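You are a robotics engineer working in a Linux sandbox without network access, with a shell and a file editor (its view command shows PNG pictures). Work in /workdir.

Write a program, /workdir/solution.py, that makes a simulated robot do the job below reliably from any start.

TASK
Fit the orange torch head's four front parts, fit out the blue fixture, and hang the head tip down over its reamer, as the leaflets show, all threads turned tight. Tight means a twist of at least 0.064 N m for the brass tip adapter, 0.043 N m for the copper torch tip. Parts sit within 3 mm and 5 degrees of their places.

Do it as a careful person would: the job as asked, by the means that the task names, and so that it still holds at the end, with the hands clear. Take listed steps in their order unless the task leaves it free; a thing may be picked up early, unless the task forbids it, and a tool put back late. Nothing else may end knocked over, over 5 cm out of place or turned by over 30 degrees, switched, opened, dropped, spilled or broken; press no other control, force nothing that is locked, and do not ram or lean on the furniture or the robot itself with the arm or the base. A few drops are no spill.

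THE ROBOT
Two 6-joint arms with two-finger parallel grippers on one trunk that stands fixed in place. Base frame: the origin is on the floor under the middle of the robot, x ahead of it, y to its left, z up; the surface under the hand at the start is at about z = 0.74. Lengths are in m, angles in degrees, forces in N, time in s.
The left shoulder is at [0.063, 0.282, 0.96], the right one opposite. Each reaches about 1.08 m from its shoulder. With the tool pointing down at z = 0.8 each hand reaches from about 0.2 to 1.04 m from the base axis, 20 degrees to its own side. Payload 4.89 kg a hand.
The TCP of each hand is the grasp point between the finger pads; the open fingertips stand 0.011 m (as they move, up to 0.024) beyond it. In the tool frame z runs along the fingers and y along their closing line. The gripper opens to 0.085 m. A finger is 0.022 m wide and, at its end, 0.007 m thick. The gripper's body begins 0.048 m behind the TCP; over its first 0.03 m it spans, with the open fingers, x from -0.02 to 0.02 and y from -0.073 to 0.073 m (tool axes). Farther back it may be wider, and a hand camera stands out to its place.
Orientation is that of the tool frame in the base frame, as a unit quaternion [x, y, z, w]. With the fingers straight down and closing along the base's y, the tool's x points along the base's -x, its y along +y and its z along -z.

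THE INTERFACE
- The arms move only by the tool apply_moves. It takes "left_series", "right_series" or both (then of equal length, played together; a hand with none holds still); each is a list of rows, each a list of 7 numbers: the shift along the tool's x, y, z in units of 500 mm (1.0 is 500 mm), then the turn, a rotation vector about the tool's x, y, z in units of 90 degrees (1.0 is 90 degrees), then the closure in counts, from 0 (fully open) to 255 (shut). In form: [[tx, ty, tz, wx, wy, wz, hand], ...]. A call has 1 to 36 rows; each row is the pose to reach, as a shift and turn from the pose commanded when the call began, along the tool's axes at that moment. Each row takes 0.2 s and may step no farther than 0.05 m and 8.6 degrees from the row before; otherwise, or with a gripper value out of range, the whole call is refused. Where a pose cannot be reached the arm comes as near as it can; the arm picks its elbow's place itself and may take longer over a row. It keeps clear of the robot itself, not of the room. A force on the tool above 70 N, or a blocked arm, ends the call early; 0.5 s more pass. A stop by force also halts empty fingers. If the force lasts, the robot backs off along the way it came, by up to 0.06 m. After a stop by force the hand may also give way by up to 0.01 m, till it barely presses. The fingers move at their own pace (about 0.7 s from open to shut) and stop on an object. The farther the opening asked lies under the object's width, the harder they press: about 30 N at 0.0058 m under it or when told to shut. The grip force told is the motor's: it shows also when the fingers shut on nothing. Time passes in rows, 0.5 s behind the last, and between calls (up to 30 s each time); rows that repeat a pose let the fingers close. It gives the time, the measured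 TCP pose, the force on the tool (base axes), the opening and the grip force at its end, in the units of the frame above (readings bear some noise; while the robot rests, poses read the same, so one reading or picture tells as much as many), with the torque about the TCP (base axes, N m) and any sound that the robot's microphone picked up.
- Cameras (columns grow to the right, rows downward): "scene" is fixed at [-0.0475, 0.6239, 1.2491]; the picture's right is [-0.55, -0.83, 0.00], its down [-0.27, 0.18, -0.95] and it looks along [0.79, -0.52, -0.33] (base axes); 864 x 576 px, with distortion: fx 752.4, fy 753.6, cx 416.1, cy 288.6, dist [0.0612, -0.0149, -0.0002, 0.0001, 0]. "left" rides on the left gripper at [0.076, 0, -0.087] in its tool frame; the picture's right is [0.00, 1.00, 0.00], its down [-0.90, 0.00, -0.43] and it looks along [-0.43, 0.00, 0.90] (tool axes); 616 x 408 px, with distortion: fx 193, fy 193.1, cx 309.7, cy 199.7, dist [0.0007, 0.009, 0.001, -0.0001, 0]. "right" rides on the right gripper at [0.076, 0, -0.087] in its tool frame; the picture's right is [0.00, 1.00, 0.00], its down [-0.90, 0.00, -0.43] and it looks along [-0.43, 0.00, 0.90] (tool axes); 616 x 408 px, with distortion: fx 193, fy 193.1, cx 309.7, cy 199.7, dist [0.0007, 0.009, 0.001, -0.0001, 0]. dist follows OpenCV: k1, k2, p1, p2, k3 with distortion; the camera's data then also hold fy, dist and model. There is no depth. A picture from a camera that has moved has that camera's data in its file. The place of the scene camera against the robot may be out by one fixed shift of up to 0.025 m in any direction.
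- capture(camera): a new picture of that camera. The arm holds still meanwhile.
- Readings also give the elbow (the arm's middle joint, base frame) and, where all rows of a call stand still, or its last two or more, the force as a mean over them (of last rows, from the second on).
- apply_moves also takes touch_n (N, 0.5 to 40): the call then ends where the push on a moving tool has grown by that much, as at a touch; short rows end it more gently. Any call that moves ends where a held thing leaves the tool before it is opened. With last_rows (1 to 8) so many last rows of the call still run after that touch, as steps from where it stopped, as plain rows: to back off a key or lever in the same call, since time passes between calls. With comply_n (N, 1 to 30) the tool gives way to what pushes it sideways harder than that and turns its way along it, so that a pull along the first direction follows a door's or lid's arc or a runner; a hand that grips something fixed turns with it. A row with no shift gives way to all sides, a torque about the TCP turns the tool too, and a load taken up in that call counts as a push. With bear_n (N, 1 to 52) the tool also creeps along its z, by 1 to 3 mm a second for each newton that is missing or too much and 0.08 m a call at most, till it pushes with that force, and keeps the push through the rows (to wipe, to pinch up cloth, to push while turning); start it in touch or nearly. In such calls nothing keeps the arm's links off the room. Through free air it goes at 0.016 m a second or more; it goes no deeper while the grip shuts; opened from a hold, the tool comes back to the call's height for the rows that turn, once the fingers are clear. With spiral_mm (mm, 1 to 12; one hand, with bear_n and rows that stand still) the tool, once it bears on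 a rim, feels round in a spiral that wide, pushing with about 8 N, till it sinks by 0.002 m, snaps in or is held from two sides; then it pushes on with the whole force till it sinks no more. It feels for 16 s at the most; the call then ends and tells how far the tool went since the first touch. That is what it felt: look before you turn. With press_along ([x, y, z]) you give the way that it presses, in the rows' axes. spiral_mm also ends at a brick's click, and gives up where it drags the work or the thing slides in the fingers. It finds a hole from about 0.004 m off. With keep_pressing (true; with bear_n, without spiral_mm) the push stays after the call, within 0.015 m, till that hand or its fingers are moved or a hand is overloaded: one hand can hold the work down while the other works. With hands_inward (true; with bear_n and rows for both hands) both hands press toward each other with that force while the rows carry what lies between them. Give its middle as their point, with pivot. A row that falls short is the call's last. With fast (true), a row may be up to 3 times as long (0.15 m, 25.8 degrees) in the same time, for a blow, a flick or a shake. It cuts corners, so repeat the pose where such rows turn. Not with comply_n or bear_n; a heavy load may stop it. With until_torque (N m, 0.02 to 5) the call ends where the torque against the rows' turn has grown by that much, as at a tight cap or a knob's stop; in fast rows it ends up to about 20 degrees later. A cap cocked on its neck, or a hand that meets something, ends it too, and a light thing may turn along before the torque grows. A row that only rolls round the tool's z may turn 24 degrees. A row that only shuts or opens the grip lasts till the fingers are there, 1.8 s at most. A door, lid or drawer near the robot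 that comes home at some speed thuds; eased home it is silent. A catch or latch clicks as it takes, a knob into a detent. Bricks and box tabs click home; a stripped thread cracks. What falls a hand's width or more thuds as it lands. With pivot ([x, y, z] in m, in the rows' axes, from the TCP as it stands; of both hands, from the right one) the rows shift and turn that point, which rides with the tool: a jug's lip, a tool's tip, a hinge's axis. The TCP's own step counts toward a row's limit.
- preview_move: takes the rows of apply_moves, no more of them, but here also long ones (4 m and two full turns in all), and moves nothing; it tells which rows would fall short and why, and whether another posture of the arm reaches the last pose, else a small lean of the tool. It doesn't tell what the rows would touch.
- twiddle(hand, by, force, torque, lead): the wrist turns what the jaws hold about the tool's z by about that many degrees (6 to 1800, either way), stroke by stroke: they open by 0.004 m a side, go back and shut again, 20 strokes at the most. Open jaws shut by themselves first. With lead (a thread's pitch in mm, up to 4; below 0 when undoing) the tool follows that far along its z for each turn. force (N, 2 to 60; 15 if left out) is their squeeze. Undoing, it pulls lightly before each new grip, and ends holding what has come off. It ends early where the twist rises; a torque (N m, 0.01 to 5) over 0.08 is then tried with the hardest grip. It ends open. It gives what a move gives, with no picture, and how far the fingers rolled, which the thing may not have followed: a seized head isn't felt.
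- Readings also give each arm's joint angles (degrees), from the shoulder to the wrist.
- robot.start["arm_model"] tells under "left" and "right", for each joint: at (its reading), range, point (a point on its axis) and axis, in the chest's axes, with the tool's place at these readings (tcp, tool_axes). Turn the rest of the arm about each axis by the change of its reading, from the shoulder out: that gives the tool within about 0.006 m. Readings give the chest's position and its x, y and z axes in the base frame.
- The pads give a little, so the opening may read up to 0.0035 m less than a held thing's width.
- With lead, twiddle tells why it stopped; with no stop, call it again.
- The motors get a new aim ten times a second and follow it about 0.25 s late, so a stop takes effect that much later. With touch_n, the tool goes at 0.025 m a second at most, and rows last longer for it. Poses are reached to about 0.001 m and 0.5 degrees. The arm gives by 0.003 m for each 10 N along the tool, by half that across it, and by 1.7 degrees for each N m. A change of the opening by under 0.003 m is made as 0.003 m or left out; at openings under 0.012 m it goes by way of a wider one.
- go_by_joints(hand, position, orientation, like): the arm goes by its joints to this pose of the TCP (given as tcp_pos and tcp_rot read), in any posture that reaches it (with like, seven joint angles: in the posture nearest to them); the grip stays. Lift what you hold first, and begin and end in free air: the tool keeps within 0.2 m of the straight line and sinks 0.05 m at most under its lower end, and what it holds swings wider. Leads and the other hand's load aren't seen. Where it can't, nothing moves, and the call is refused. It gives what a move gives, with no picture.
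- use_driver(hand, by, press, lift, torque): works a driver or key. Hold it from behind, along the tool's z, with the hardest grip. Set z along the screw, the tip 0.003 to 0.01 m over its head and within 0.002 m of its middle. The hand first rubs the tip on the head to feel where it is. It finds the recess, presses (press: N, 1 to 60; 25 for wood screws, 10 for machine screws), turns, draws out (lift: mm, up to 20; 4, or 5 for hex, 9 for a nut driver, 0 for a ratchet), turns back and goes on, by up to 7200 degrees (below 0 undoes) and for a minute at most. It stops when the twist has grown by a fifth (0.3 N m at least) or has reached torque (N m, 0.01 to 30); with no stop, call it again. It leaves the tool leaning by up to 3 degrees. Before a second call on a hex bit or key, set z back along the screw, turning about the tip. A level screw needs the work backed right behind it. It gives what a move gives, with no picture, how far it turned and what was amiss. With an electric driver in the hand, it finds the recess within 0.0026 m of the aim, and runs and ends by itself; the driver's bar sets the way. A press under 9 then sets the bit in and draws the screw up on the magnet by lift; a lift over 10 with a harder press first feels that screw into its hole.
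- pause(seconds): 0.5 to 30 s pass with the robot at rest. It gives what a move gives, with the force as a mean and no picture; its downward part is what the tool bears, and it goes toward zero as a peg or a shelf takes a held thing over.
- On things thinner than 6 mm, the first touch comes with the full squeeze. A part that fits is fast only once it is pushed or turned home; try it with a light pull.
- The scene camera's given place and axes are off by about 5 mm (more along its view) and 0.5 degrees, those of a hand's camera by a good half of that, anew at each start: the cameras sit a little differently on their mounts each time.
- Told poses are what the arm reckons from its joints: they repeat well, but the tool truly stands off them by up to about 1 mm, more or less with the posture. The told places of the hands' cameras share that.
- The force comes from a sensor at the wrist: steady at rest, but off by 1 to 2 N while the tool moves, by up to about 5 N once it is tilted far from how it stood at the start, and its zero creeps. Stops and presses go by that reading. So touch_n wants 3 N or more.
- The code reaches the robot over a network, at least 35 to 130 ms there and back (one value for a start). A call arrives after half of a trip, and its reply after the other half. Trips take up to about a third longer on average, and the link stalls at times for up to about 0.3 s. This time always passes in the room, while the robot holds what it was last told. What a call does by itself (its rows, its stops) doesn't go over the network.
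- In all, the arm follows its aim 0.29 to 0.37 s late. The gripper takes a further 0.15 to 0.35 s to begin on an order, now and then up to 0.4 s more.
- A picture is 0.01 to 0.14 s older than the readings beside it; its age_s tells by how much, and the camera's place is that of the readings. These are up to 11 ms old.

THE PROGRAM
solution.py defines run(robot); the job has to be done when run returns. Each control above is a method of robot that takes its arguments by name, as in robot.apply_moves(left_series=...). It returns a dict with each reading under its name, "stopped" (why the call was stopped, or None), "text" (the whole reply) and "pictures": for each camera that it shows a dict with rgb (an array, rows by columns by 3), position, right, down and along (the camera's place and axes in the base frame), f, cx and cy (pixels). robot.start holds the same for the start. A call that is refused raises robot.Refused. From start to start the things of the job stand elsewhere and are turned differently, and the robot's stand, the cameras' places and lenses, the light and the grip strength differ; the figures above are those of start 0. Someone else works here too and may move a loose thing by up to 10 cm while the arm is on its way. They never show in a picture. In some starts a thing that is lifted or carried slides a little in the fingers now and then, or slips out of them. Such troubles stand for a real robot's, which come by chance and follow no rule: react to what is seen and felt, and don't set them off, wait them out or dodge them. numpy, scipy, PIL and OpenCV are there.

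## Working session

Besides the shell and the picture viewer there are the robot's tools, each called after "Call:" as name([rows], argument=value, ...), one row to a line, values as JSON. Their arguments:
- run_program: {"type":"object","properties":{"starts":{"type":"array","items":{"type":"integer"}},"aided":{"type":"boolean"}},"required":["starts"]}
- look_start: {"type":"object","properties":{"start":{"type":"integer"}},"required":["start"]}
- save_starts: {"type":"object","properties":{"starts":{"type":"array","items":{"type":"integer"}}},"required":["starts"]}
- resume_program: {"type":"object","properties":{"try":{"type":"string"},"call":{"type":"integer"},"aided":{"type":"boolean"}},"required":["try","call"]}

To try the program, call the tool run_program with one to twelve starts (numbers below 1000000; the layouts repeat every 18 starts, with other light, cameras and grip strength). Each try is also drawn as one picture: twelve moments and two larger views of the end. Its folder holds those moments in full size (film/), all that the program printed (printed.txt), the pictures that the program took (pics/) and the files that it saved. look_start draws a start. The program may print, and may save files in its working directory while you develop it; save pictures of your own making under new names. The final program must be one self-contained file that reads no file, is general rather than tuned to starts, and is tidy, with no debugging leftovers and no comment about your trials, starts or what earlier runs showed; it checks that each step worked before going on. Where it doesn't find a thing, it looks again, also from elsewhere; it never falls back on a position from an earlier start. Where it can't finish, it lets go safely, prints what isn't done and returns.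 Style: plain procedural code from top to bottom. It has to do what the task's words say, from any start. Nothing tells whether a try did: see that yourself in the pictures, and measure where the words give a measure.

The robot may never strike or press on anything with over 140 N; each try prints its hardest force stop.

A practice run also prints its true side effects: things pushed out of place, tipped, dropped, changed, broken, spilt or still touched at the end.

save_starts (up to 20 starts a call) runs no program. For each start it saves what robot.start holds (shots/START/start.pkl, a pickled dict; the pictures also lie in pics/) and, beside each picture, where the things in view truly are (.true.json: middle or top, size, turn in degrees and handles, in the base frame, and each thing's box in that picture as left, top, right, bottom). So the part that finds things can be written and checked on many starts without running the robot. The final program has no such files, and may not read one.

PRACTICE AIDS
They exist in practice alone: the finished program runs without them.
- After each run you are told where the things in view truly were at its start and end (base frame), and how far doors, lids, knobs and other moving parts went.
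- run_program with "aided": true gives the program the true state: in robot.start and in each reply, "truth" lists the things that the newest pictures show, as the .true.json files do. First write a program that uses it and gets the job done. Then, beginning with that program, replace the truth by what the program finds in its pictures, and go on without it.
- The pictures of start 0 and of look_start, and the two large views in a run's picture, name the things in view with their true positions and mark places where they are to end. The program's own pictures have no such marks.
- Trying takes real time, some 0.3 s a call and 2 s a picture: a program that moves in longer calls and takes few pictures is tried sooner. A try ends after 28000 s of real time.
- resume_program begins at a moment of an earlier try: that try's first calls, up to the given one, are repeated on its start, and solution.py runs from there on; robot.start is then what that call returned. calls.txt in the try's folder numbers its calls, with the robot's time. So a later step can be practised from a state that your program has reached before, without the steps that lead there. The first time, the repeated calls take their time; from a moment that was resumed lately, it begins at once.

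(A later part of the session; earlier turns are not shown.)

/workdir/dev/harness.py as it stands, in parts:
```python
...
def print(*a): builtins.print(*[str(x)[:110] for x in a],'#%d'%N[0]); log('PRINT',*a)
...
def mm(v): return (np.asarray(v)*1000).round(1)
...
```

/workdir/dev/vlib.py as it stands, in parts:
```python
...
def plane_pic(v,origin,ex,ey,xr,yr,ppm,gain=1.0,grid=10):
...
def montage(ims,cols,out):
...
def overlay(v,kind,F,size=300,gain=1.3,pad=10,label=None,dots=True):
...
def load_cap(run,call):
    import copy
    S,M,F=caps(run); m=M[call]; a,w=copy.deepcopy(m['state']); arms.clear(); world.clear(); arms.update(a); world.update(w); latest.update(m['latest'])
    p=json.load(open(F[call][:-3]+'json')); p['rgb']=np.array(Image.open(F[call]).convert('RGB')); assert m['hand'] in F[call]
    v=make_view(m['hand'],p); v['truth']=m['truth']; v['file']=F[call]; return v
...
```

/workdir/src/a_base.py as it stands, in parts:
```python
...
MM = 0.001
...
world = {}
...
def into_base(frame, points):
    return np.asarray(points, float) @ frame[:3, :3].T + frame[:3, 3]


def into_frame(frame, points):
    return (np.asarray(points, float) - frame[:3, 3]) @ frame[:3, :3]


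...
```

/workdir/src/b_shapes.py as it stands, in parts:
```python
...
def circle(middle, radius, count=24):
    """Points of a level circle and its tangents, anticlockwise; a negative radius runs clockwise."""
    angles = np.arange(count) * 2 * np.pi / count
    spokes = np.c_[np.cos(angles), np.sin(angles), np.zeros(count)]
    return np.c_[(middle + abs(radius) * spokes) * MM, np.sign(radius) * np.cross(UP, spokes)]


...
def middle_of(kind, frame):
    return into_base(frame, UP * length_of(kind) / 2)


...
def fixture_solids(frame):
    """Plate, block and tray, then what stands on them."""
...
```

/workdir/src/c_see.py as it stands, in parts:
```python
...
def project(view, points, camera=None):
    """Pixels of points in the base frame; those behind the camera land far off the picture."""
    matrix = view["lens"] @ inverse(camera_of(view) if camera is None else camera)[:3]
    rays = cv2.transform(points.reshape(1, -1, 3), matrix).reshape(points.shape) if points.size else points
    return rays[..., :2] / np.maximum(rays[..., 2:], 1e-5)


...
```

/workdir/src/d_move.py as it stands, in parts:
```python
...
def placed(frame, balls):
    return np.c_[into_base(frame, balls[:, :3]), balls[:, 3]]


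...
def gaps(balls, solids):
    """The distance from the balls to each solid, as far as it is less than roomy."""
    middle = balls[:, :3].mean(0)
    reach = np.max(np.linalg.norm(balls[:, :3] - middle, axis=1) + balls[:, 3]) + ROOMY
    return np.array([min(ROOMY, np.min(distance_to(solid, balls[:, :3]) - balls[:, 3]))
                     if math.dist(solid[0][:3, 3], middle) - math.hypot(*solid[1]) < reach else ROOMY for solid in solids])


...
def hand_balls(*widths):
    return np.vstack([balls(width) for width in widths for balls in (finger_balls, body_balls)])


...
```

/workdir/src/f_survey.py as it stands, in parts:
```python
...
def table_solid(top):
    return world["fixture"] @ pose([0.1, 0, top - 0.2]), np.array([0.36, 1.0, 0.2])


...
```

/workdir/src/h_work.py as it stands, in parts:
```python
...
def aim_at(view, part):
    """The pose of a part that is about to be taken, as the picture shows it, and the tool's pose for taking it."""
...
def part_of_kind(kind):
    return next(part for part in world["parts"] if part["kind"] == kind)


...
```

```bash
cd /workdir && awk '/MARK head/{c++} c>=1' runs/021_start22/log.txt | sed -n '1,140p' | cut -c1-220
```

```text
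MARK head 59 real 222
  grasp head seat left cost 4.0 room 0.02 [62.3  0.  51.3] lean 55.0 side -0.0
   #60 t168  l n12 [0.4576, 0.3144, 0.8381] F[0.5, 1.2, -0.5] w72.4 g0 
   #61 capture left
  pregrasp head like 0.53 moved [-0.5  0.9  0.6] [477.1 288.3 767.1] tilt 92.0 az 127 ERR [-0.9  1.3  1.1] true tilt 92
   #62 t170  l n3 [0.4652, 0.3047, 0.8221] F[0.0, 1.1, -0.3] w72.4 g0 
   #63 t174 {'touch_n': 6} l n16 [0.4868, 0.2754, 0.7744] F[0.0, 1.1, -0.1] w72.4 g0 
   #64 t176  l n1 [0.4869, 0.2755, 0.7744] F[0.1, 1.1, -0.5] w51.3 g36 
   #65 capture left
   #66 t178  l n5 [0.4864, 0.2756, 0.8091] F[-0.2, 0.6, -6.3] w51.3 g36 
   #67 capture left
  inhand head [62.   0.5 52.1] lean 54.9 side -0.1 -> [62.3  0.4 52.8] lean 54.7 side -0.2 shares 0.57 0.60 [477.  287.9 801.6] tilt 91.7 az 126 ERR [0.  0.9 0.6] true tilt 92
   #68 t186  l n27 [0.572, 0.1405, 0.9038] F[-0.1, 3.1, 1.8] w24.8 g36 heard: thud | stopped in row 27 (left hand): the held thing left the tool
PRINT head: stopped in row 27 (left hand): the held thing left the tool; the commanded pose is now the measured one
   #69 t188 pause{'seconds': 1.0} l n0 [0.5722, 0.1403, 0.9038] F[0.2, 3.3, 1.0] w24.8 g36 
   #70 t189  l n4 [0.5726, 0.14, 0.9348] F[0.6, 0.7, -7.5] w24.8 g36 
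   #71 t193  l n16 [0.4007, 0.1282, 0.8775] F[-1.9, 1.4, 1.5] w24.8 g36 stops so far: 1, the hardest at 86 N | stopped in row 16 (left hand): the force on the tool passed its limit at 86 N (the readings are from after th
   #72 t197  l n16 [0.5728, 0.14, 0.9355] F[0.9, 0.3, -6.6] w24.8 g36 stops so far: 1, the hardest at 86 N
PRINT head: stopped in row 16 (left hand): the force on the tool passed its limit at 86 N (the readings are from after the stop); the commanded pose is now the measured one
   #73 t199 pause{'seconds': 1.0} l n0 [0.5726, 0.1407, 0.935] F[0.9, 0.8, -7.1] w24.8 g36 stops so far: 1, the hardest at 86 N
   #74 t201  l n5 [0.5729, 0.1401, 0.9668] F[1.2, 0.9, -8.0] w24.8 g36 stops so far: 1, the hardest at 86 N
   #75 t208  l n32 [0.4067, 0.1217, 0.8783] F[-0.4, -1.2, -3.3] w24.8 g36 stops so far: 2, the hardest at 86 N | stopped in row 32 (left hand): the force on the tool passed its limit at 70 N (the readings are from after 
   #76 t215  l n31 [0.5726, 0.14, 0.9664] F[1.4, 1.3, -7.0] w24.8 g36 stops so far: 2, the hardest at 86 N
PRINT head: stopped in row 32 (left hand): the force on the tool passed its limit at 70 N (the readings are from after the stop); the commanded pose is now the measured one
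   #77 t217 pause{'seconds': 1.0} l n0 [0.573, 0.1399, 0.9665] F[0.8, 1.5, -7.1] w24.8 g36 stops so far: 2, the hardest at 86 N
   #78 t219  l n5 [0.5734, 0.1397, 0.9979] F[0.6, 1.2, -7.6] w24.8 g36 stops so far: 2, the hardest at 86 N
   #79 t227  l n36 [0.4043, 0.1155, 0.889] F[0.7, -2.3, -4.6] w24.8 g36 stops so far: 2, the hardest at 86 N
   #80 t228  l n1 [0.4061, 0.1132, 0.8777] F[-0.8, -2.0, -0.2] w24.8 g35 stops so far: 3, the hardest at 86 N | stopped in row 1 (left hand): the force on the tool passed its limit at 79 N (the readings are from after th
   #81 t236  l n36 [0.5737, 0.1394, 1.0353] F[1.1, 0.9, -7.3] w24.8 g36 stops so far: 3, the hardest at 86 N
   #82 t237  l n1 [0.5733, 0.1396, 0.9972] F[1.0, 1.2, -7.6] w24.8 g36 stops so far: 3, the hardest at 86 N
PRINT head: stopped in row 1 (left hand): the force on the tool passed its limit at 79 N (the readings are from after the stop); the commanded pose is now the measured one
   #83 t239 pause{'seconds': 1.0} l n0 [0.5732, 0.1394, 0.9975] F[0.9, 0.9, -7.3] w24.8 g36 stops so far: 3, the hardest at 86 N
   #84 t240  l n5 [0.5727, 0.1396, 1.0295] F[1.1, 1.0, -7.8] w24.8 g36 stops so far: 3, the hardest at 86 N
   #85 t247  l n27 [0.4104, 0.1276, 0.8774] F[-2.1, 0.9, 4.3] w24.8 g36 stops so far: 4, the hardest at 86 N | stopped in row 27 (left hand): the force on the tool passed its limit at 81 N (the readings are from after th
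   #86 t253  l n27 [0.5702, 0.1383, 1.0297] F[0.6, 1.3, -7.7] w24.8 g36 stops so far: 4, the hardest at 86 N
PRINT head: stopped in row 27 (left hand): the force on the tool passed its limit at 81 N (the readings are from after the stop); the commanded pose is now the measured one
   #87 t255 pause{'seconds': 1.0} l n0 [0.5702, 0.1381, 1.0296] F[1.3, 1.5, -7.7] w24.8 g36 stops so far: 4, the hardest at 86 N
   #88 t256  l n4 [0.5708, 0.1389, 1.0619] F[0.5, 1.0, -7.8] w24.8 g36 stops so far: 4, the hardest at 86 N
   #89 t263  l n26 [0.399, 0.1092, 0.8765] F[0.6, -0.9, -0.9] w24.8 g36 stops so far: 5, the hardest at 86 N | stopped in row 26 (left hand): the force on the tool passed its limit at 72 N (the readings are from after th
   #90 t269  l n26 [0.5713, 0.1397, 1.0613] F[0.4, 1.1, -7.9] w24.8 g35 stops so far: 5, the hardest at 86 N
PRINT head: stopped in row 26 (left hand): the force on the tool passed its limit at 72 N (the readings are from after the stop); the commanded pose is now the measured one
   #91 t270 pause{'seconds': 1.0} l n0 [0.5712, 0.1398, 1.0613] F[0.7, 1.0, -7.4] w24.8 g36 stops so far: 5, the hardest at 86 N
   #92 t272  l n5 [0.5713, 0.1395, 1.0929] F[0.9, 1.2, -8.0] w24.8 g35 stops so far: 5, the hardest at 86 N
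   #93 t277  l n16 [0.4006, 0.126, 0.8752] F[-2.3, 0.6, 1.4] w24.5 g35 stops so far: 6, the hardest at 86 N | stopped in row 16 (left hand): the force on the tool passed its limit at 76 N (the readings are from after the
   #94 t281  l n16 [0.5708, 0.1389, 1.0928] F[1.1, 0.7, -7.9] w24.5 g35 stops so far: 6, the hardest at 86 N
PRINT head: stopped in row 16 (left hand): the force on the tool passed its limit at 76 N (the readings are from after the stop); the commanded pose is now the measured one
   #95 t282 pause{'seconds': 1.0} l n0 [0.5708, 0.1389, 1.0928] F[1.1, 0.9, -8.1] w24.5 g36 stops so far: 6, the hardest at 86 N
   #96 t284  l n5 [0.5709, 0.1383, 1.1245] F[1.2, 0.8, -8.3] w24.5 g36 stops so far: 6, the hardest at 86 N
   #97 t288  l n16 [0.4006, 0.125, 0.8737] F[-1.5, 0.4, -1.5] w24.5 g37 stops so far: 7, the hardest at 86 N | stopped in row 16 (left hand): the force on the tool passed its limit at 72 N (the readings are from after th
   #98 t292  l n16 [0.5703, 0.1375, 1.1245] F[0.6, 1.4, -7.9] w24.5 g36 stops so far: 7, the hardest at 86 N
PRINT head: stopped in row 16 (left hand): the force on the tool passed its limit at 72 N (the readings are from after the stop); the commanded pose is now the measured one
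   #99 t294 pause{'seconds': 1.0} l n0 [0.5703, 0.1376, 1.1244] F[0.7, 1.1, -8.1] w24.5 g36 stops so far: 7, the hardest at 86 N
   #100 t296  l n5 [0.5704, 0.138, 1.1564] F[0.8, 1.0, -8.1] w24.5 g36 stops so far: 7, the hardest at 86 N
   #101 t300  l n16 [0.3996, 0.1241, 0.8716] F[-3.5, -10.8, 62.7] w24.5 g36 stops so far: 7, the hardest at 86 N
   #102 capture left
  inhand head [62.3  0.4 52.8] lean 54.7 side -0.2 -> [100.2  -0.1  76.8] lean 55.7 side -0.0 shares 0.14 0.31 [401.1 116.8 842.7] tilt 1.0 az 141 ERR [  3.1 -15.2   3.7] true tilt 20
   #103 t302 {'touch_n': 5} l n2 [0.4008, 0.1263, 0.8719] F[-1.5, -0.4, 0.0] w24.5 g36 stops so far: 7, the hardest at 86 N | stopped in row 2 (left hand): TOUCH
   #104 t303 {'touch_n': 3} l n15 [0.4012, 0.1266, 0.872] F[-1.1, 1.7, -4.5] w24.5 g36 stops so far: 7, the hardest at 86 N | stopped in row 3 (left hand): TOUCH
   #105 t305  l n1 [0.4012, 0.1265, 0.8721] F[-0.2, 1.4, -0.1] w63.9 g0 heard: thud | stops so far: 7, the hardest at 86 N
   #106 t307  l n7 [0.39, 0.1942, 0.9164] F[-0.7, 0.8, -0.9] w63.9 g0 stops so far: 7, the hardest at 86 N
MARK head 106 real 355
  grasp head seat left cost 2.6 room 0.02 [46.8 -0.  67.6] lean 38.0 side 0.0
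   #107 t310  l n6 [0.3778, 0.1656, 0.8866] F[0.0, 1.2, -0.6] w72.1 g0 stops so far: 7, the hardest at 86 N
   #108 capture left
  pregrasp head like 0.04 moved [-4.3 -1.7 -0.3] [398.2 113.7 836.7] tilt 0.2 az -170 ERR [ 0.2 85.7 70.7] true tilt 92
PRINT head: it is no longer where it was
MARK head 108 real 359
   #109 t313  l n11 [0.3929, 0.0828, 0.9032] F[0.4, -0.5, -0.2] w14.3 g0 stops so far: 7, the hardest at 86 N
   #110 capture left
   #111 t317  l n16 [0.4296, 0.1137, 0.9034] F[-0.1, -0.9, -0.2] w14.3 g0 stops so far: 7, the hardest at 86 N
   #112 capture left
   #113 t321  l n16 [0.3934, 0.1453, 0.9027] F[0.8, -0.2, 0.0] w14.3 g0 stops so far: 7, the hardest at 86 N
   #114 capture left
  GONE diffuser
  sight head 3 0.51 [397.3  27.2 766.5] tilt 92.0 az -93; 0.06 [411.2  45.2 836.9] tilt 0.0 az -152
   #115 t331  l n28 [0.3971, 0.0279, 0.9112] F[-0.4, 0.2, 0.1] w14.3 g0 stops so far: 7, the hardest at 86 N
   #116 capture left
   #117 t335  l n16 [0.396, 0.0275, 0.9106] F[0.3, -0.5, -1.1] w14.3 g0 stops so far: 7, the hardest at 86 N
   #118 capture left
   #119 t339  l n16 [0.3983, 0.0258, 0.9109] F[0.3, -1.2, -0.2] w14.3 g0 stops so far: 7, the hardest at 86 N
   #120 capture left
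  sight head 3 0.54 [397.8  27.  766.6] tilt 92.0 az -93; 0.05 [396.   34.4 837. ] tilt 0.0 az 34
  inspected head True [397.8  27.  766.6] tilt 92.0 az -93 ERR [-0.2 -1.   0.6] true tilt 92
  sight diffuser 3 0.68 [442.1  24.  751. ] tilt 0.0 az 126; 0.18 [431.3 310.1 751. ] tilt 0.0 az -13
   #121 t351  l n28 [0.4511, -0.0107, 0.8167] F[0.1, -0.5, 0.3] w14.3 g0 stops so far: 7, the hardest at 86 N
   #122 capture left
   #123 t355  l n17 [0.4776, 0.0242, 0.8166] F[0.4, -0.6, -0.8] w14.3 g0 stops so far: 7, the hardest at 86 N
   #124 capture left
   #125 t360  l n19 [0.4384, 0.0458, 0.8445] F[0.6, -1.0, 0.2] w14.3 g0 stops so far: 7, the hardest at 86 N
   #126 capture left
  sight diffuser 3 0.75 [442.3  24.7 750.8] tilt 0.0 az -35; 0.04 [406.5  -8.6 751. ] tilt 0.0 az -165
  inspected diffuser True [442.3  24.7 750.8] tilt 0.0 az -35 ERR [ 0.3 -0.3 -0.2] true tilt 0
  grasp head seat left cost 5.8 room 0.02 [56.5  0.  47.3] lean 55.0 side 0.0
   #127 t368  l n31 [0.3967, 0.0009, 0.8388] F[0.5, -1.3, -0.7] w72.1 g0 stops so far: 7, the hardest at 86 N
   #128 capture left
  pregrasp head like 0.51 moved [-0.8 -0.8  0.3] [397.5  26.2 766.8] tilt 92.0 az -93 ERR [-0.5 -1.8  0.8] true tilt 92
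   #129 t370  l n3 [0.3964, 0.0124, 0.8227] F[1.1, -2.2, -0.4] w72.1 g0 stops so far: 7, the hardest at 86 N
   #130 t370 {'touch_n': 8} l n1 [0.3973, 0.0133, 0.8225] F[0.5, -2.4, -0.4] w72.1 g0 stops so far: 7, the hardest at 86 N
   #131 t371 {'touch_n': 8} l n1 [0.3972, 0.0132, 0.8225] F[0.5, -1.9, -0.3] w72.1 g0 stops so far: 7, the hardest at 86 N
   #132 t372 {'touch_n': 8} l n1 [0.3962, 0.0124, 0.8226] F[0.6, -2.3, -0.3] w72.1 g0 stops so far: 7, the hardest at 86 N
   #133 t376 {'touch_n': 6} l n16 [0.3993, 0.0499, 0.7741] F[0.7, -2.1, -0.2] w72.1 g0 stops so far: 7, the hardest at 86 N
   #134 t379  l n1 [0.3994, 0.0499, 0.7742] F[1.0, -2.3, -0.1] w51.3 g35 stops so far: 7, the hardest at 86 N
   #135 capture left
   #136 t381  l n6 [0.3991, 0.0493, 0.8093] F[1.2, -1.8, -6.1] w51.3 g35 stops so far: 7, the hardest at 86 N
   #137 capture left
  inhand head [56.1 -0.1 47.4] lean 55.0 side 0.0 -> [55.9 -0.3 47.6] lean 54.9 side 0.2 shares 0.53 0.56 [397.9  25.7 801.7] tilt 91.8 az -93 ERR [ 0.9 -1.3  0.7] true tilt 92
   #138 t388  l n27 [0.5681, 0.1356, 0.8712] F[0.8, 0.2, -7.8] w51.3 g35 stops so far: 7, the hardest at 86 N
   #139 capture left
  inhand head [55.9 -0.3 47.6] lean 54.9 side 0.2 -> [56.2  0.1 47.3] lean 55.1 side 0.1 shares 0.56 0.58 [574.8 135.  895.1] tilt 0.4 az -67 ERR [-1.2 -0.   1.1] true tilt 0
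  fixture left 1 share 0.72 [573.7 135.4 740. ] yaw -0.33 
  seat head [-2.   0.7 -0. ] share 0.30
   #140 t391  l n4 [0.5675, 0.1367, 0.8461] F[0.6, 0.1, -8.1] w51.3 g36 stops so far: 7, the hardest at 86 N
   #141 t392 {'touch_n': 8} l n1 [0.567, 0.1359, 0.8458] F[0.4, 0.5, -7.8] w51.3 g36 stops so far: 7, the hardest at 86 N
   #142 t397 {'touch_n': 5} l n28 [0.5672, 0.1361, 0.8303] F[-0.3, 0.7, -5.5] w51.3 g36 stops so far: 7, the hardest at 86 N | stopped in row 25 (left hand): TOUCH
  peck head [0.3 0.2 1.2]
   #143 t398  l n1 [0.5673, 0.1361, 0.8303] F[1.0, 0.6, -2.6] w64.9 g0 stops so far: 7, the hardest at 86 N
   #144 t401  l n7 [0.5001, 0.1429, 0.8766] F[1.0, 0.5, -2.7] w64.9 g0 stops so far: 7, the hardest at 86 N
   #145 capture left
  seated head share 0.64 [-1.8  0.8  1.2] [573.1 135.3 854.2] tilt 0.5 az -157 ERR [-1.9  0.3  1.2] true tilt 0
MARK adapter 145 real 448
   #146 t405  l n17 [0.402, 0.5206, 1.1205] F[0.4, -0.8, -1.0] w64.9 g0 stops so far: 7, the hardest at 86 N
   #147 t409  r n15 [0.4841, -0.1649, 0.9138] F[-0.6, 0.1, 0.0] w13.6 g0 stops so far: 7, the hardest at 86 N
   #148 capture right
   #149 t412  r n9 [0.4834, -0.4152, 0.9134] F[-0.4, 0.8, 0.1] w13.6 g0 stops so far: 7, the hardest at 86 N
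   #150 capture right
   #151 t415  r n9 [0.7324, -0.4156, 0.9141] F[-1.0, 0.7, 0.1] w13.6 g0 stops so far: 7, the hardest at 86 N
   #152 capture right
   #153 t417  r n9 [0.7332, -0.1672, 0.9143] F[-0.8, 0.1, 0.2] w13.6 g0 stops so far: 7, the hardest at 86 N
   #154 capture right
   #155 t422  r n19 [0.3997, -0.5195, 1.1188] F[-0.2, 0.4, -0.2] w13.6 g0 stops so far: 7, the hardest at 86 N
   #156 t427  l n15 [0.4865, 0.1655, 0.912] F[0.3, -0.3, -0.2] w13.6 g0 stops so far: 7, the hardest at 86 N
   #157 capture left
   #158 t429  l n8 [0.4876, 0.4062, 0.9127] F[0.4, -0.6, -0.1] w13.6 g0 stops so far: 7, the hardest at 86 N
   #159 capture left
   #160 t432  l n9 [0.7377, 0.4031, 0.913] F[0.5, -0.4, 0.1] w13.6 g0 stops so far: 7, the hardest at 86 N
   #161 capture left
   #162 t435  l n8 [0.7359, 0.1647, 0.9129] F[-0.2, -0.2, -0.1] w13.6 g0 stops so far: 7, the hardest at 86 N
   #163 capture left
   #164 t440  l n17 [0.5764, 0.2346, 0.9122] F[0.0, -0.8, 0.3] w13.6 g0 stops so far: 7, the hardest at 86 N
   #165 capture left
```

```bash
cd /workdir && for f in runs/0{17,18,20,21}*/log.txt; do grep -B3 -A4 'thing left the tool$\|thing left the tool |' $f | grep -v "^PRINT\|capture" | sed "s#^#${f:5:11} #" | grep -E 'left the tool|pause|MARK' | cut -c1-150; done
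```

```text
017_start0/    #214 t721  l n5 [0.7994, -0.0136, 0.8824] F[0.2, 0.2, -0.3] w23.6 g0 stopped in row 4 (left hand): the held thing left the tool
017_start0/ MARK spray cup 214 real 1846
017_start2/    #248 t966  r n13 [0.597, -0.1011, 0.9643] F[0.0, -0.5, 0.7] w0.0 g20 stopped in row 5 (right hand): the held thing left the tool
017_start2/    #249 t968 pause{'seconds': 1.0} l n0 [0.3997, 0.5202, 1.1182] F[-0.6, 1.1, 0.3] w26.0 g0 
017_start2/ MARK spray cup 249 real 2036
017_start2/    #306 t1127  r n25 [0.8969, -0.0624, 1.0697] F[1.7, 0.5, -1.3] w8.4 g2 heard: thud | stopped in row 7 (right hand): the held thing left 
017_start2/    #307 t1129 pause{'seconds': 1.0} l n0 [0.3998, 0.5202, 1.1184] F[-0.7, 1.2, 0.2] w26.0 g0 
017_start2/ MARK flask 307 real 2194
018_start1/    #304 t818  r n12 [0.5738, -0.167, 0.9383] F[0.4, 0.3, 0.6] w0.0 g30 stopped in row 7 (right hand): the held thing left the tool
018_start1/    #305 t820 pause{'seconds': 1.0} l n0 [0.4007, 0.5203, 1.1196] F[-0.2, 0.1, -0.9] w24.1 g0 
018_start1/ MARK reserve 305 real 982
018_start12    #249 t740  r n14 [0.7299, -0.379, 0.9129] F[-0.5, -0.3, 0.1] w0.0 g22 stopped in row 5 (right hand): the held thing left the tool
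018_start12    #250 t742 pause{'seconds': 1.0} l n0 [0.3993, 0.5199, 1.1189] F[-0.6, -0.1, 0.1] w64.5 g0 
018_start12 MARK spray cup 250 real 876
018_start15    #307 t804  r n5 [0.7407, -0.246, 0.8857] F[-0.3, -0.1, -0.1] w41.2 g0 stopped in row 5 (right hand): the held thing left the tool
018_start15    #308 t805 pause{'seconds': 1.0} l n0 [0.3995, 0.5193, 1.1197] F[0.9, -0.6, 0.2] w25.6 g0 
018_start15 MARK rest 308 real 935
018_start4/    #158 t458  l n5 [0.575, 0.1358, 1.015] F[-0.5, -1.2, 1.4] w14.4 g0 stopped in row 4 (left hand): the held thing left the tool
018_start4/ MARK tip 160 real 567
018_start4/    #476 t1073  r n22 [0.6147, -0.3818, 0.9916] F[0.4, -1.0, -0.2] w0.0 g26 stopped in row 5 (right hand): the held thing left the tool
018_start4/    #477 t1075 pause{'seconds': 1.0} l n0 [0.4008, 0.5201, 1.1181] F[1.2, -1.3, 0.6] w50.4 g0 
018_start4/ MARK reserve 477 real 1266
020_start27    #140 t403  l n5 [0.776, 0.1345, 1.015] F[-0.2, 0.3, -0.7] w2.1 g0 stopped in row 4 (left hand): the held thing left the tool
020_start27 MARK tip 142 real 451
020_start34    #114 t329  l n5 [0.7251, 0.0853, 1.0172] F[-0.3, 0.2, -0.6] w15.5 g0 stopped in row 4 (left hand): the held thing left the tool
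020_start34 MARK tip 116 real 338
020_start37    #364 t917  l n5 [0.6996, -0.0608, 0.8842] F[0.3, 0.5, 0.3] w24.0 g0 stopped in row 4 (left hand): the held thing left the tool
020_start37 MARK flask 366 real 874
021_start21    #212 t579  l n24 [0.5164, 0.0751, 0.7943] F[0.5, 2.7, -3.3] w0.0 g22 heard: thud | stopped in row 24 (left hand): the held thing left t
021_start21    #213 t581 pause{'seconds': 1.0} l n0 [0.5165, 0.0752, 0.7942] F[0.6, 2.8, -2.8] w0.0 g22 
021_start21 MARK tip 213 real 564
021_start21    #302 t858  l n20 [0.7705, 0.2041, 1.0613] F[-0.9, 0.1, -0.6] w0.0 g22 heard: thud | stopped in row 7 (left hand): the held thing left t
021_start21    #303 t859 pause{'seconds': 1.0} l n0 [0.7706, 0.2041, 1.0611] F[-0.8, 0.0, 0.0] w0.0 g22 
021_start21 MARK reamer 303 real 812
021_start21    #323 t913  l n6 [0.678, 0.2227, 0.7989] F[-0.5, 2.1, -0.7] w0.0 g22 stopped in row 6 (left hand): the held thing left the tool
021_start21    #324 t914 pause{'seconds': 1.0} l n0 [0.6782, 0.2227, 0.7989] F[-0.7, 2.6, -0.7] w0.0 g22 
021_start21 MARK reamer 324 real 869
021_start21    #687 t1748  r n22 [0.6632, -0.3206, 0.882] F[-0.4, -0.6, -1.9] w0.0 g22 stopped in row 5 (right hand): the held thing left the tool
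021_start21    #688 t1750 pause{'seconds': 1.0} l n0 [0.4011, 0.519, 1.1206] F[-1.2, 0.8, -0.5] w62.0 g0 
021_start21 MARK reserve 688 real 1666
021_start21    #711 t1802  r n33 [0.5839, -0.265, 0.8947] F[1.2, -1.6, -2.7] w0.0 g21 heard: thud | stopped in row 23 (right hand): the held thing lef
021_start21    #712 t1804 pause{'seconds': 1.0} l n0 [0.401, 0.519, 1.1206] F[-0.9, 1.0, -0.8] w62.0 g0 heard: thud, thud
021_start21 MARK reserve 712 real 1731
021_start22    #68 t186  l n27 [0.572, 0.1405, 0.9038] F[-0.1, 3.1, 1.8] w24.8 g36 heard: thud | stopped in row 27 (left hand): the held thing left th
021_start22    #69 t188 pause{'seconds': 1.0} l n0 [0.5722, 0.1403, 0.9038] F[0.2, 3.3, 1.0] w24.8 g36 
021_start22    #390 t1070  r n6 [0.4732, -0.2232, 0.8106] F[-1.0, 0.5, -0.4] w0.0 g29 stops so far: 7, the hardest at 86 N | stopped in row 6 (right h
021_start22    #391 t1072 pause{'seconds': 1.0} l n0 [0.4009, 0.5197, 1.1191] F[0.8, -0.7, -0.9] w64.3 g0 stops so far: 7, the hardest at 86 N
021_start22 MARK spray cup 391 real 1068
021_start28    #350 t931  l n5 [0.7009, 0.0379, 0.8873] F[0.1, -0.4, -0.1] w23.5 g0 stopped in row 4 (left hand): the held thing left the tool
021_start28 MARK flask 352 real 909
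021_start30    #312 t884  r n5 [0.8299, -0.3432, 0.8439] F[0.0, -0.3, 0.0] w26.8 g0 stopped in row 5 (right hand): the held thing left the tool
021_start30    #313 t886 pause{'seconds': 1.0} l n0 [0.4001, 0.5192, 1.1192] F[0.4, -0.7, -0.6] w64.4 g0 
021_start30    #373 t1004  r n20 [0.6446, -0.3441, 0.9142] F[-0.5, -0.1, 0.3] w0.0 g22 heard: thud | stopped in row 7 (right hand): the held thing lef
021_start30    #374 t1005 pause{'seconds': 1.0} l n0 [0.4, 0.5192, 1.1192] F[0.5, -0.5, -0.7] w64.4 g0 
021_start30 MARK spatter cup 374 real 991
021_start31    #443 t1073  r n36 [0.5171, 0.116, 0.9033] F[-2.1, -2.1, 1.9] w0.0 g31 heard: thud | stopped in row 33 (right hand): the held thing left
021_start31    #444 t1075 pause{'seconds': 1.0} l n0 [0.3989, 0.5194, 1.1192] F[0.6, 0.9, 0.2] w64.5 g0 heard: thud, thud
021_start31 MARK spray cup 444 real 1049
021_start31    #592 t1384  l n29 [0.525, -0.1195, 0.9276] F[0.1, 0.4, 1.1] w0.0 g28 heard: thud | stopped in row 10 (left hand): the held thing left t
021_start31    #593 t1386 pause{'seconds': 1.0} l n0 [0.5251, -0.1195, 0.9276] F[0.0, 0.3, 0.8] w0.0 g29 
021_start31 MARK reserve 593 real 1327
```

```bash
cd /workdir && sed -n '/#416 /,/#447 /p' runs/021_start21/log.txt | grep -v "   #.* t[0-9]" | cut -c1-220; echo; sed -n '/#171 /,/#212 /p' runs/021_start29/log.txt | grep -v "capture" | cut -c1-200 | grep -v " n[12][0-9] .*w1[34]"; echo;  sed -n '/#149 /,/#192 /p' runs/021_start31/log.txt | grep -v "capture" | cut -c1-200 | grep -v " n[12][0-9] .*w1[34]"
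```

```text
PRINT spray cup: HARNESS DROP
MARK spray cup 417 real 1070
   #420 capture right
   #422 capture right
   #424 capture right
  sight spray cup 3 0.42 [557.6 -64.6 753.6] tilt 77.0 az 121
   #426 capture right
   #428 capture right
   #430 capture right
  sight spray cup 3 0.47 [558.  -64.1 753.5] tilt 77.0 az 120
  inspected spray cup True [558.  -64.1 753.5] tilt 77.0 az 120 ERR [-1.  -1.1  0.5] true tilt 77
  grasp spray cup lay right cost 14.6 room 0.02 [  8.  -12.7  15.3] lean 0.0 side 77.0
   #432 capture right
  pregrasp spray cup like 0.00 moved [0. 0. 0.] [558.  -64.1 753.5] tilt 77.0 az 120 ERR [-1.  -1.1  0.5] true tilt 77
PRINT spray cup: it is no longer where it was
MARK spray cup 432 real 1110
   #434 capture right
   #436 capture right
   #438 capture right
  sight spray cup 3 0.43 [557.8 -64.5 753.6] tilt 77.0 az 121
   #440 capture right
   #442 capture right
   #444 capture right
  sight spray cup 3 0.47 [558.  -64.2 753.4] tilt 77.0 az 120
  inspected spray cup True [558.  -64.2 753.4] tilt 77.0 az 120 ERR [-1.  -1.2  0.4] true tilt 77
  grasp spray cup lay right cost 14.5 room 0.02 [  8.  -12.7  15.3] lean 0.0 side 77.0
   #446 capture right
  pregrasp spray cup like 0.00 moved [0. 0. 0.] [558.  -64.2 753.4] tilt 77.0 az 120 ERR [-1.  -1.2  0.4] true tilt 77
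PRINT spray cup: it is no longer where it was
MARK spray cup 446 real 1147

   #171 t446  l n1 [0.7798, 0.3753, 0.9289] F[-1.5, -0.1, 0.1] w0.0 g32 
PRINT tip: HARNESS DROP
   #172 t448 pause{'seconds': 1.0} l n0 [0.7798, 0.3753, 0.9289] F[-1.3, -0.1, -0.2] w0.0 g32 
MARK tip 172 real 451
  sight tip 3 0.20 [807.3 286.7 744.7] tilt 90.0 az -146; 0.04 [780.1 376.7 766.6] tilt 0.0 az 77
   #179 t468  l n30 [0.8011, 0.2543, 0.8131] F[-1.5, 0.4, 0.6] w14.0 g0 
  sight tip 3 0.26 [806.9 287.  744.7] tilt 90.0 az -136; 0.02 [778.7 376.7 766.7] tilt 0.0 az 85
  inspected tip True [806.9 287.  744.7] tilt 90.0 az -136 ERR [-0.1 -0.  -0.3] true tilt 90
  grasp tip lay left cost 21.9 room 0.007 [ 9.5  0.  21.8] lean 90.0 side -0.0
   #185 t488  l n36 [0.8096, 0.291, 0.9536] F[-1.0, 0.0, 0.1] w16.8 g0 
   #186 t490  l n5 [0.8108, 0.2894, 0.8163] F[-1.2, -0.2, 1.1] w16.8 g0 
  pregrasp tip like 0.35 moved [-0.4 -0.3  0. ] [806.5 286.7 744.7] tilt 90.0 az -136 ERR [-0.5 -0.3 -0.3] true tilt 90
   #188 t491  l n3 [0.8098, 0.2903, 0.7962] F[-1.3, -0.1, 0.5] w16.8 g0 
   #189 t493 {'touch_n': 6} l n8 [0.8102, 0.2896, 0.7771] F[-1.6, -0.4, 1.6] w16.8 g0 stopped in row 8 (left hand): TOUCH
   #190 t494  l n2 [0.8095, 0.2903, 0.8154] F[-1.2, -0.1, -0.5] w16.8 g0 
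PRINT tip: the fingers met something
MARK tip 190 real 491
   #191 t497  l n9 [0.801, 0.2555, 0.9037] F[-0.7, 0.5, 0.4] w14.0 g0 
  sight tip 3 0.11 [811.3 291.6 754.5] tilt 0.0 az 121; 0.04 [780.  376.9 766.6] tilt 0.0 az 90
  sight tip 3 0.27 [806.6 286.9 744.9] tilt 90.0 az -137; 0.02 [780.  375.6 766.7] tilt 0.0 az 88
  inspected tip True [806.6 286.9 744.9] tilt 90.0 az -137 ERR [-0.4 -0.1 -0.1] true tilt 90
  grasp tip lay left cost 21.9 room 0.007 [ 9.5  0.  21.8] lean 90.0 side 0.0
   #203 t533  l n36 [0.8092, 0.2933, 1.0117] F[-0.8, 0.2, 0.0] w16.8 g0 
   #204 t535  l n8 [0.8102, 0.2905, 0.8171] F[-1.4, -0.1, 0.3] w16.8 g0 
  pregrasp tip like 0.33 moved [-0.5 -0.2  0. ] [806.2 286.6 744.9] tilt 90.0 az -136 ERR [-0.8 -0.4 -0.1] true tilt 90
   #206 t537  l n3 [0.8103, 0.2905, 0.7963] F[-1.1, -0.1, 1.0] w16.8 g0 
   #207 t538 {'touch_n': 8} l n1 [0.8102, 0.2889, 0.7966] F[-0.9, 0.1, 0.7] w16.8 g0 
   #208 t538 {'touch_n': 8} l n1 [0.8094, 0.2899, 0.7967] F[-0.9, 0.1, 0.7] w16.8 g0 
   #209 t541 {'touch_n': 6} l n8 [0.8104, 0.2903, 0.7772] F[-1.5, -0.7, 1.3] w16.8 g0 stopped in row 8 (left hand): TOUCH
   #210 t542  l n2 [0.8093, 0.2898, 0.817] F[-1.0, -0.1, -0.4] w16.8 g0 
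PRINT tip: the fingers met something
MARK tip 210 real 534
   #211 t544  l n9 [0.8006, 0.2566, 0.9037] F[-1.3, 0.1, 0.1] w14.0 g0 

   #149 t404  l n1 [0.7293, 0.4254, 0.8577] F[0.1, 0.5, 0.3] w0.0 g30 
PRINT tip: HARNESS DROP
   #150 t406 pause{'seconds': 1.0} l n0 [0.7293, 0.4254, 0.8577] F[0.2, 0.5, 0.5] w0.0 g31 
MARK tip 150 real 431
  sight tip 3 0.17 [692.7 407.2 744.7] tilt 90.0 az 26; 0.04 [727.9 425.8 766.5] tilt 0.0 az -86
   #157 t427  l n36 [0.6742, 0.3796, 0.8139] F[0.1, 0.4, 0.1] w14.0 g0 
  sight tip 3 0.27 [693.  406.8 744.7] tilt 90.0 az -152; 0.01 [729.1 425.9 766.6] tilt 0.0 az -83
  inspected tip True [693.  406.8 744.7] tilt 90.0 az -152 ERR [-0.  -0.2 -0.3] true tilt 90
  grasp tip stand left cost 11.4 room 0.02 [-13.3  -0.   34.5] lean -60.0 side 0.0
   #163 t443  l n16 [0.6584, 0.3877, 0.812] F[0.3, -0.3, 0.3] w29.9 g0 
  pregrasp tip like 0.46 moved [-0.3  0.1 -0. ] [692.7 406.9 744.7] tilt 90.0 az -152 ERR [-0.3 -0.1 -0.3] true tilt 90
   #165 t444  l n3 [0.667, 0.3933, 0.7945] F[0.1, -0.5, 0.5] w29.9 g0 
   #166 t445 {'touch_n': 8} l n1 [0.6662, 0.3926, 0.7944] F[0.7, 0.0, -0.1] w29.9 g0 
   #167 t446 {'touch_n': 8} l n1 [0.6663, 0.3926, 0.7944] F[0.6, 0.0, 0.1] w29.9 g0 
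   #168 t448 {'touch_n': 6} l n8 [0.6801, 0.4004, 0.768] F[0.2, -0.8, 0.9] w29.9 g0 
   #169 t450  l n1 [0.6796, 0.3999, 0.7699] F[-2.6, -1.8, 5.6] w0.0 g28 
   #170 t452  l n1 [0.6795, 0.3999, 0.7699] F[0.2, -0.1, 0.6] w29.9 g0 
   #171 t453  l n3 [0.659, 0.3888, 0.8089] F[0.6, -0.4, 0.4] w29.9 g0 
PRINT tip: the fingers did not close on it
MARK tip 171 real 471
  sight tip 3 0.13 [698.5 409.2 744.7] tilt 90.0 az -177; 0.03 [730.8 425.3 766.6] tilt 0.0 az -71
   #178 t475  l n36 [0.6791, 0.3813, 0.8134] F[0.6, 0.4, 1.0] w14.0 g0 
  sight tip 3 0.23 [697.5 408.9 744.7] tilt 90.0 az -154; 0.01 [729.7 426.  766.6] tilt 0.0 az -85
  inspected tip True [697.5 408.9 744.7] tilt 90.0 az -154 ERR [-0.5 -0.1 -0.3] true tilt 90
  grasp tip stand left cost 15.1 room 0.012 [-17.9   0.   29. ] lean -75.0 side 0.0
   #184 t491  l n16 [0.6764, 0.3986, 0.8157] F[0.6, 0.1, 1.1] w22.1 g0 
  pregrasp tip like 0.30 moved [-0.2  0.3 -0. ] [697.2 409.3 744.7] tilt 90.0 az -155 ERR [-0.8  0.3 -0.3] true tilt 90
   #186 t493  l n3 [0.6808, 0.4017, 0.7971] F[-0.1, -0.1, 1.0] w22.1 g0 
   #187 t495 {'touch_n': 6} l n8 [0.688, 0.4048, 0.7682] F[0.1, 0.0, 0.7] w22.1 g0 
   #188 t496  l n1 [0.6869, 0.4046, 0.7724] F[-5.0, -1.3, 11.3] w0.0 g28 
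   #189 t498  l n1 [0.6868, 0.4046, 0.7725] F[0.5, -0.4, 0.3] w22.1 g0 
   #190 t500  l n3 [0.6777, 0.3988, 0.8116] F[0.7, -0.2, 0.4] w22.1 g0 
PRINT tip: the fingers did not close on it
MARK tip 190 real 508
```

```bash
cd /workdir && cat dev/show.py | head -40; cat dev/load.py | head -60
```

```text
exec(open('/workdir/dev/load.py').read())
# show.py run:word:index ...
ims=[]
for a in sys.argv[1:]:
    run,w,i=a.split(':'); w=w.replace('_',' '); c=calls_before(run,w)[int(i)]; v=load_cap(run,c); k=w.split(' ',1)[1]
    if 'inhand' in w: p=arms[v['hand']]['load']; ims.append(overlay(v,k,held_frame(v['hand']),300,label='before')); check_grip(v,p); F=held_frame(v['hand'])
    else:
        p=min((p for p in world['steps'] if p['kind']==k and p['frame'] is not None),key=lambda p:math.dist(p['frame'][:3,3],tool_pose(v['hand'])[:3,3])); F=resting_fit([unexplained(v,part_solids(p))],k,p['frame'],.0025)[0]
    ims.append(overlay(v,k,F,300,label=a))
montage(ims,4,'/workdir/v/a.png')
import glob
for f in sorted(glob.glob('/workdir/src/*.py')): exec(compile(open(f).read(),f,'exec'))
exec(open('/workdir/dev/vlib.py').read())
```

```bash
cd /workdir && cat dev/vlib.py; cat > /tmp/v1.py <<'EOF'
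exec(open('/workdir/dev/load.py').read())
ims=[]
for run,c,k in (('021_start21',432,'spray cup'),('021_start21',428,'spray cup'),('021_start29',187,'tip'),('021_start29',180,'tip'),('021_start31',164,'tip'),('021_start31',160,'tip')):
    v=load_cap(run,c); p=part_of_kind(k)
    ims.append(overlay(v,k,p['frame'],400,label=run+str(c),half=70) if 0 else None)
    px=project(v,middle_of(k,p['frame'])[None])[0].astype(int); im=np.uint8(np.clip(v['smooth'],0,255)); im[v['free']==0]//=2
    im=cv2.copyMakeBorder(im,100,100,100,100,0)[px[1]+30:px[1]+170,px[0]+30:px[0]+170]; im=cv2.resize(im,(420,420),interpolation=cv2.INTER_CUBIC); cv2.circle(im,(210,210),2,(0,255,0),-1); ims[-1]=im
    print(into_frame(world['fixture'],middle_of(k,p['frame'])))
montage(ims,3,'/workdir/v/a.png')
EOF
python3 /tmp/v1.py
```

```text
import pickle,sys,time,glob,json
from PIL import Image, ImageDraw
np.set_printoptions(suppress=True,linewidth=200,precision=4)
def load_start(s):
    d=pickle.load(open(f'/workdir/shots/{s}/start.pkl','rb')); latest.update(d); learn_arms(d); return d
def load_views(run):
    V=[]
    for p in pickle.load(open(f'/workdir/runs/{run}/shots.pkl','rb')):
        if p['hand']!='scene':
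            h=p['hand']; latest[h+'_width']=p['width']; latest[h+'_tcp_pos']=p['tool'][:3,3]; latest[h+'_tcp_rot']=Rotation.from_matrix(p['tool'][:3,:3]).as_quat()
        v=make_view(p['hand'],p); v['tag']=p['tag']; v['truth']=p['truth']; v['tool']=p.get('tool'); V.append(v)
    return V
def plane_pic(v,origin,ex,ey,xr,yr,ppm,gain=1.0,grid=10):
    xs=np.arange(xr[0],xr[1],1/ppm); ys=np.arange(yr[1],yr[0],-1/ppm)
    P=np.array(origin)+(xs[None,:,None]*ex+ys[:,None,None]*ey)*MM
    px=project(v,P).astype(np.float32)
    im=cv2.remap(v['smooth'],px,None,cv2.INTER_CUBIC)
    im=Image.fromarray(np.clip(im*gain,0,255).astype(np.uint8)); d=ImageDraw.Draw(im)
    for x in range(int(np.ceil(xr[0]/grid))*grid,int(xr[1]),grid):
        u=(x-xr[0])*ppm; d.line([(u,0),(u,5)],fill=(0,255,0)); d.text((u-6,6),str(x),fill=(255,255,0))
        for y in range(int(np.ceil(yr[0]/grid))*grid,int(yr[1]),grid):
            w=(yr[1]-y)*ppm; d.point([(u,w),(u+1,w),(u-1,w),(u,w+1),(u,w-1)],fill=(0,255,0))
    for y in range(int(np.ceil(yr[0]/grid))*grid,int(yr[1]),grid):
        w=(yr[1]-y)*ppm; d.text((1,w-5),str(y),fill=(255,255,0))
    return im
def montage(ims,cols,out):
    rows=[ims[i:i+cols] for i in range(0,len(ims),cols)]
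    m=Image.new('RGB',(max(sum(i.width for i in r) for r in rows),sum(max(i.height for i in r) for r in rows)))
    y=0
    for r in rows:
        x=0
        for i in r: m.paste(i,(x,y)); x+=i.width
        y+=max(i.height for i in r)
    m.save(out); print(m.size)
KIND={'reamer':'reamer','head rest':'rest','small oil flask':'flask','yellow spatter cup':'spatter cup','silver reserve nozzle':'reserve','orange torch head':'head','brass spray cup':'spray cup','brass tip adapter':'adapter','white gas diffuser':'diffuser','copper torch tip':'tip','copper torch nozzle':'nozzle'}
def overlay(v,kind,F,size=300,gain=1.3,pad=10,label=None,dots=True):
    px,n=edge_pixels(v,F,visible_outline(v,kind,F,()))
    al=project(v,into_base(F,rims_of(kind)[:,:3])); al=al[al[:,0]>-500]
    if len(al)==0: al=np.array([[0,0],[616,408.]])
    al=np.clip(al,0,[616,408]); c=(al.min(0)+al.max(0))/2; half=(al.max(0)-al.min(0)).max()/2+pad; s=size/(2*half)
    M=np.array([[s,0,-s*(c[0]-half)],[0,s,-s*(c[1]-half)]])
    im=cv2.warpAffine(np.clip(v['smooth']*gain,0,255).astype(np.uint8),M,(size,size),flags=cv2.INTER_CUBIC)
    for u in (px@M[:,:2].T+M[:,2])[:9999*dots]: cv2.circle(im,tuple(np.round(u).astype(int).tolist()),int(size>250),(0,255,0),-1)
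    im=Image.fromarray(im)
    if label: ImageDraw.Draw(im).text((3,3),label,fill=(255,255,0))
    return im
def truth_frame(t):
    k=KIND[t['name']]
    R=turn(UP,t['yaw']+(90 if k=='spatter cup' else 0))
    return pose(np.array(t['centre'])-R[:,2]*length_of(k)/2,R)
def true_holder(s):
    return np.array(HOLDERS[s%18])
RUNS={s:('012' if s in(8,14) else '013')+'_start%d'%s for s in (2,4,5,7,8,11,12,13,14,15)}
import os
RUNS2={102:'014_start2',104:'014_start4',112:'014_start12'}
def load_survey(s):
    RUNS={**globals()['RUNS'],**RUNS2}
    d,T=pickle.load(open(f'/workdir/runs/{RUNS[s]}/start.pkl','rb')); latest.update(d); learn_arms(d)
    V0=[make_view(h,d['pictures'][h]) for h in HANDS]; V=load_views(RUNS[s])
    c=f'/workdir/runs/{RUNS[s]}/cal.pkl'
    if not os.path.exists(c):
        F=find_fixture(V0); fx={}
        for h in HANDS: fx[h],sh=fit_fixture(h,[v for v in V if v['hand']==h],F,(8,8,6,5,4,3,2,1.5,1.5,1.5))
        pickle.dump((fx,{h:arms[h]['correction'] for h in HANDS}),open(c,'wb'))
    fx,co=pickle.load(open(c,'rb'))
    for h in HANDS: arms[h]['correction']=co[h]; arms[h]['fixture']=fx[h]
    world.clear(); world['fixture']=fx['left']
    return V0,V,list(T.values())
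_RUNC={}
def caps(run):
    if run not in _RUNC:
        S,M=pickle.load(open(f'/workdir/runs/{run}/states.pkl','rb'))
        fs=sorted(glob.glob(f'/workdir/runs/{run}/pics/*.png'),key=lambda f:int(os.path.basename(f).split('_')[0]))
        _RUNC[run]=(S,M,dict(zip(sorted(M),fs[len(fs)-len(M):])))
    return _RUNC[run]
def load_cap(run,call):
    import copy
    S,M,F=caps(run); m=M[call]; a,w=copy.deepcopy(m['state']); arms.clear(); world.clear(); arms.update(a); world.update(w); latest.update(m['latest'])
    p=json.load(open(F[call][:-3]+'json')); p['rgb']=np.array(Image.open(F[call]).convert('RGB')); assert m['hand'] in F[call]
    v=make_view(m['hand'],p); v['truth']=m['truth']; v['file']=F[call]; return v
def load_mark(run,call):
    import copy
    a,w,l=copy.deepcopy(caps(run)[0][call]); arms.clear(); world.clear(); arms.update(a); world.update(w); latest.update(l)
def calls_before(run,word):
    out=[]; last=None
    for l in open(f'/workdir/runs/{run}/log.txt'):
        if 'capture' in l: last=int(l.split()[0][1:])
        elif l.strip().startswith(word): out.append(last)
    return out
def true_of(v,kind,near):
    ts=[t for t in v['truth'] if KIND.get(t['name'])==kind.replace('torch','head')]
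    return min(ts,key=lambda t:np.linalg.norm(t['centre']-near)) if ts else None
def mm(v): return (np.asarray(v)*1000).round(1)
[-0.1664 -0.1982  0.0135]
[-0.1668 -0.1987  0.0136]
[0.0827 0.1014 0.0047]
[0.0831 0.1011 0.0047]
[0.019  0.1717 0.0047]
[0.0187 0.1721 0.0047]Traceback (most recent call last):
  File "/tmp/v1.py", line 9, in <module>
    montage(ims,3,'/workdir/v/a.png')
    ~~~~~~~^^^^^^^^^^^^^^^^^^^^^^^^^^
  File "<string>", line 28, in montage
  File "<string>", line 28, in <genexpr>
  File "<string>", line 28, in <genexpr>
AttributeError: 'numpy.ndarray' object has no attribute 'width'
```

View /workdir/v/a.png

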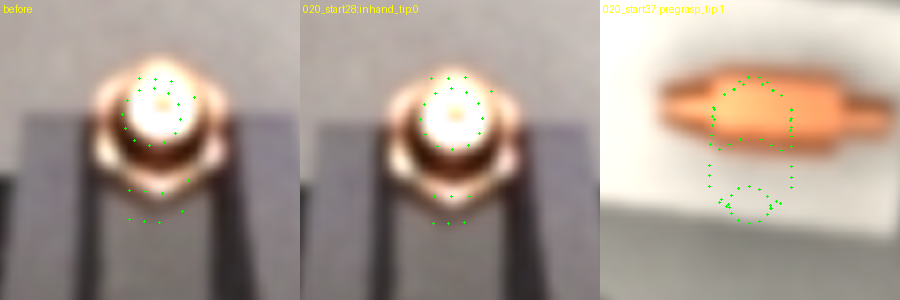

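```bash
cd /workdir && sed -i 's/ims\[-1\]=im/ims[-1]=Image.fromarray(im)/' /tmp/v1.py && python3 /tmp/v1.py
```

```text
[-0.1664 -0.1982  0.0135]
[-0.1668 -0.1987  0.0136]
[0.0827 0.1014 0.0047]
[0.0831 0.1011 0.0047]
[0.019  0.1717 0.0047]
[0.0187 0.1721 0.0047]
(1260, 840)
```

View /workdir/v/a.png

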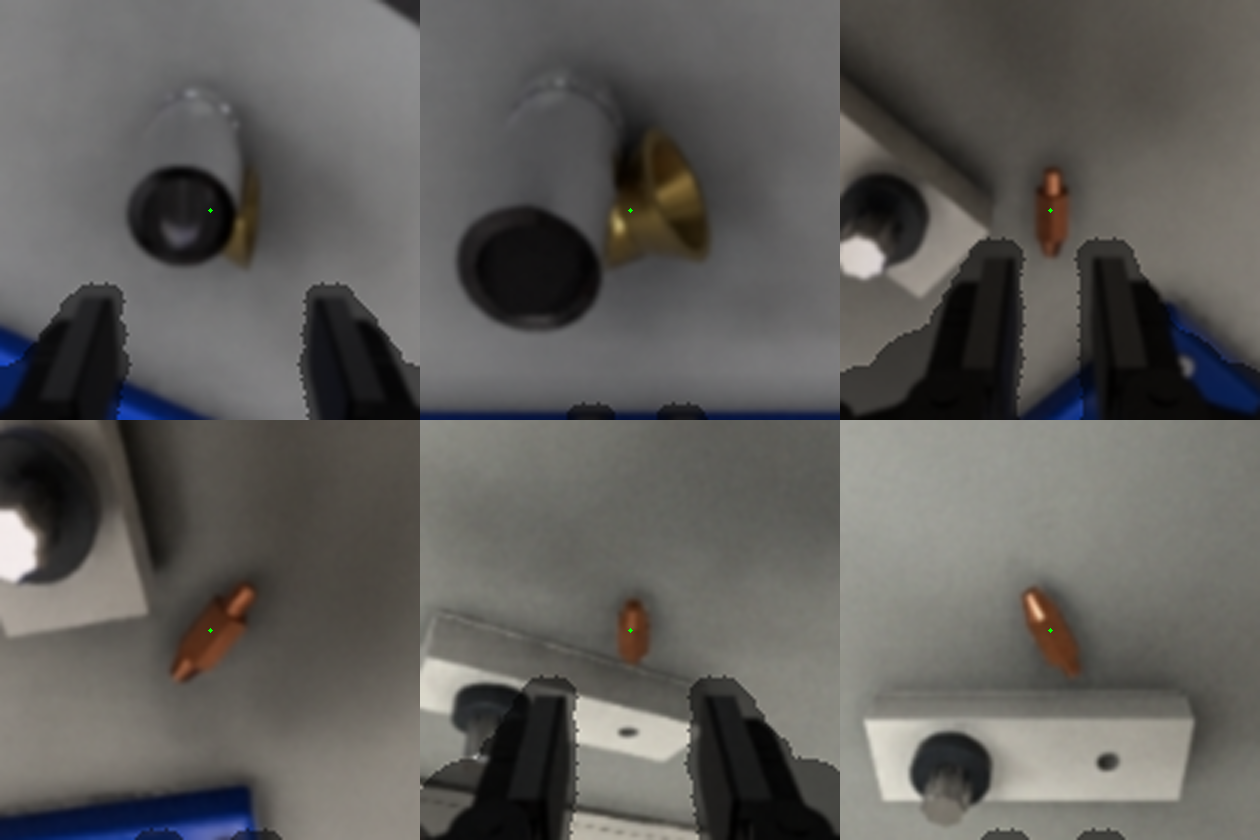

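```bash
cd /workdir && cat > /tmp/v1.py <<'EOF'
exec(open('/workdir/dev/load.py').read())
ims=[]
for run,c,z in (('021_start31',160,18),('021_start31',160,0),('021_start29',176,18),('021_start31',152,18)):
    v=load_cap(run,c); F=world['fixture']
    ims.append(plane_pic(v,into_base(F,[0,0,z*MM]),F[:3,0],F[:3,1],(20,90),(100,230),5,1.4))
montage(ims,4,'/workdir/v/a.png')
for run,c in (('021_start29',187),('021_start31',164),('021_start31',185)):
    v=load_cap(run,c); p=part_of_kind('tip'); fr,tool=aim_at(v,p); h=p['hand']
    print(run,mm(tool[:3,3]),[mm(gaps(placed(tool,hand_balls(w)),[fixture_solids(world['fixture'])[2],table_solid(0)])) for w in (0,p['width'],p['width']+p['room'])])
EOF
python3 /tmp/v1.py
```

```text
(1400, 650)
021_start29 [810.1 290.2 766.5] [array([8.3, 2.3]), array([4.2, 2. ]), array([1.8, 2.1])]
021_start31 [680.1 400.1 767.9] [array([11.6,  2.2]), array([9.1, 2. ]), array([4.7, 2.6])]
021_start31 [688.  404.9 768.1] [array([7.6, 2.3]), array([5.4, 2. ]), array([2.9, 2.3])]
```

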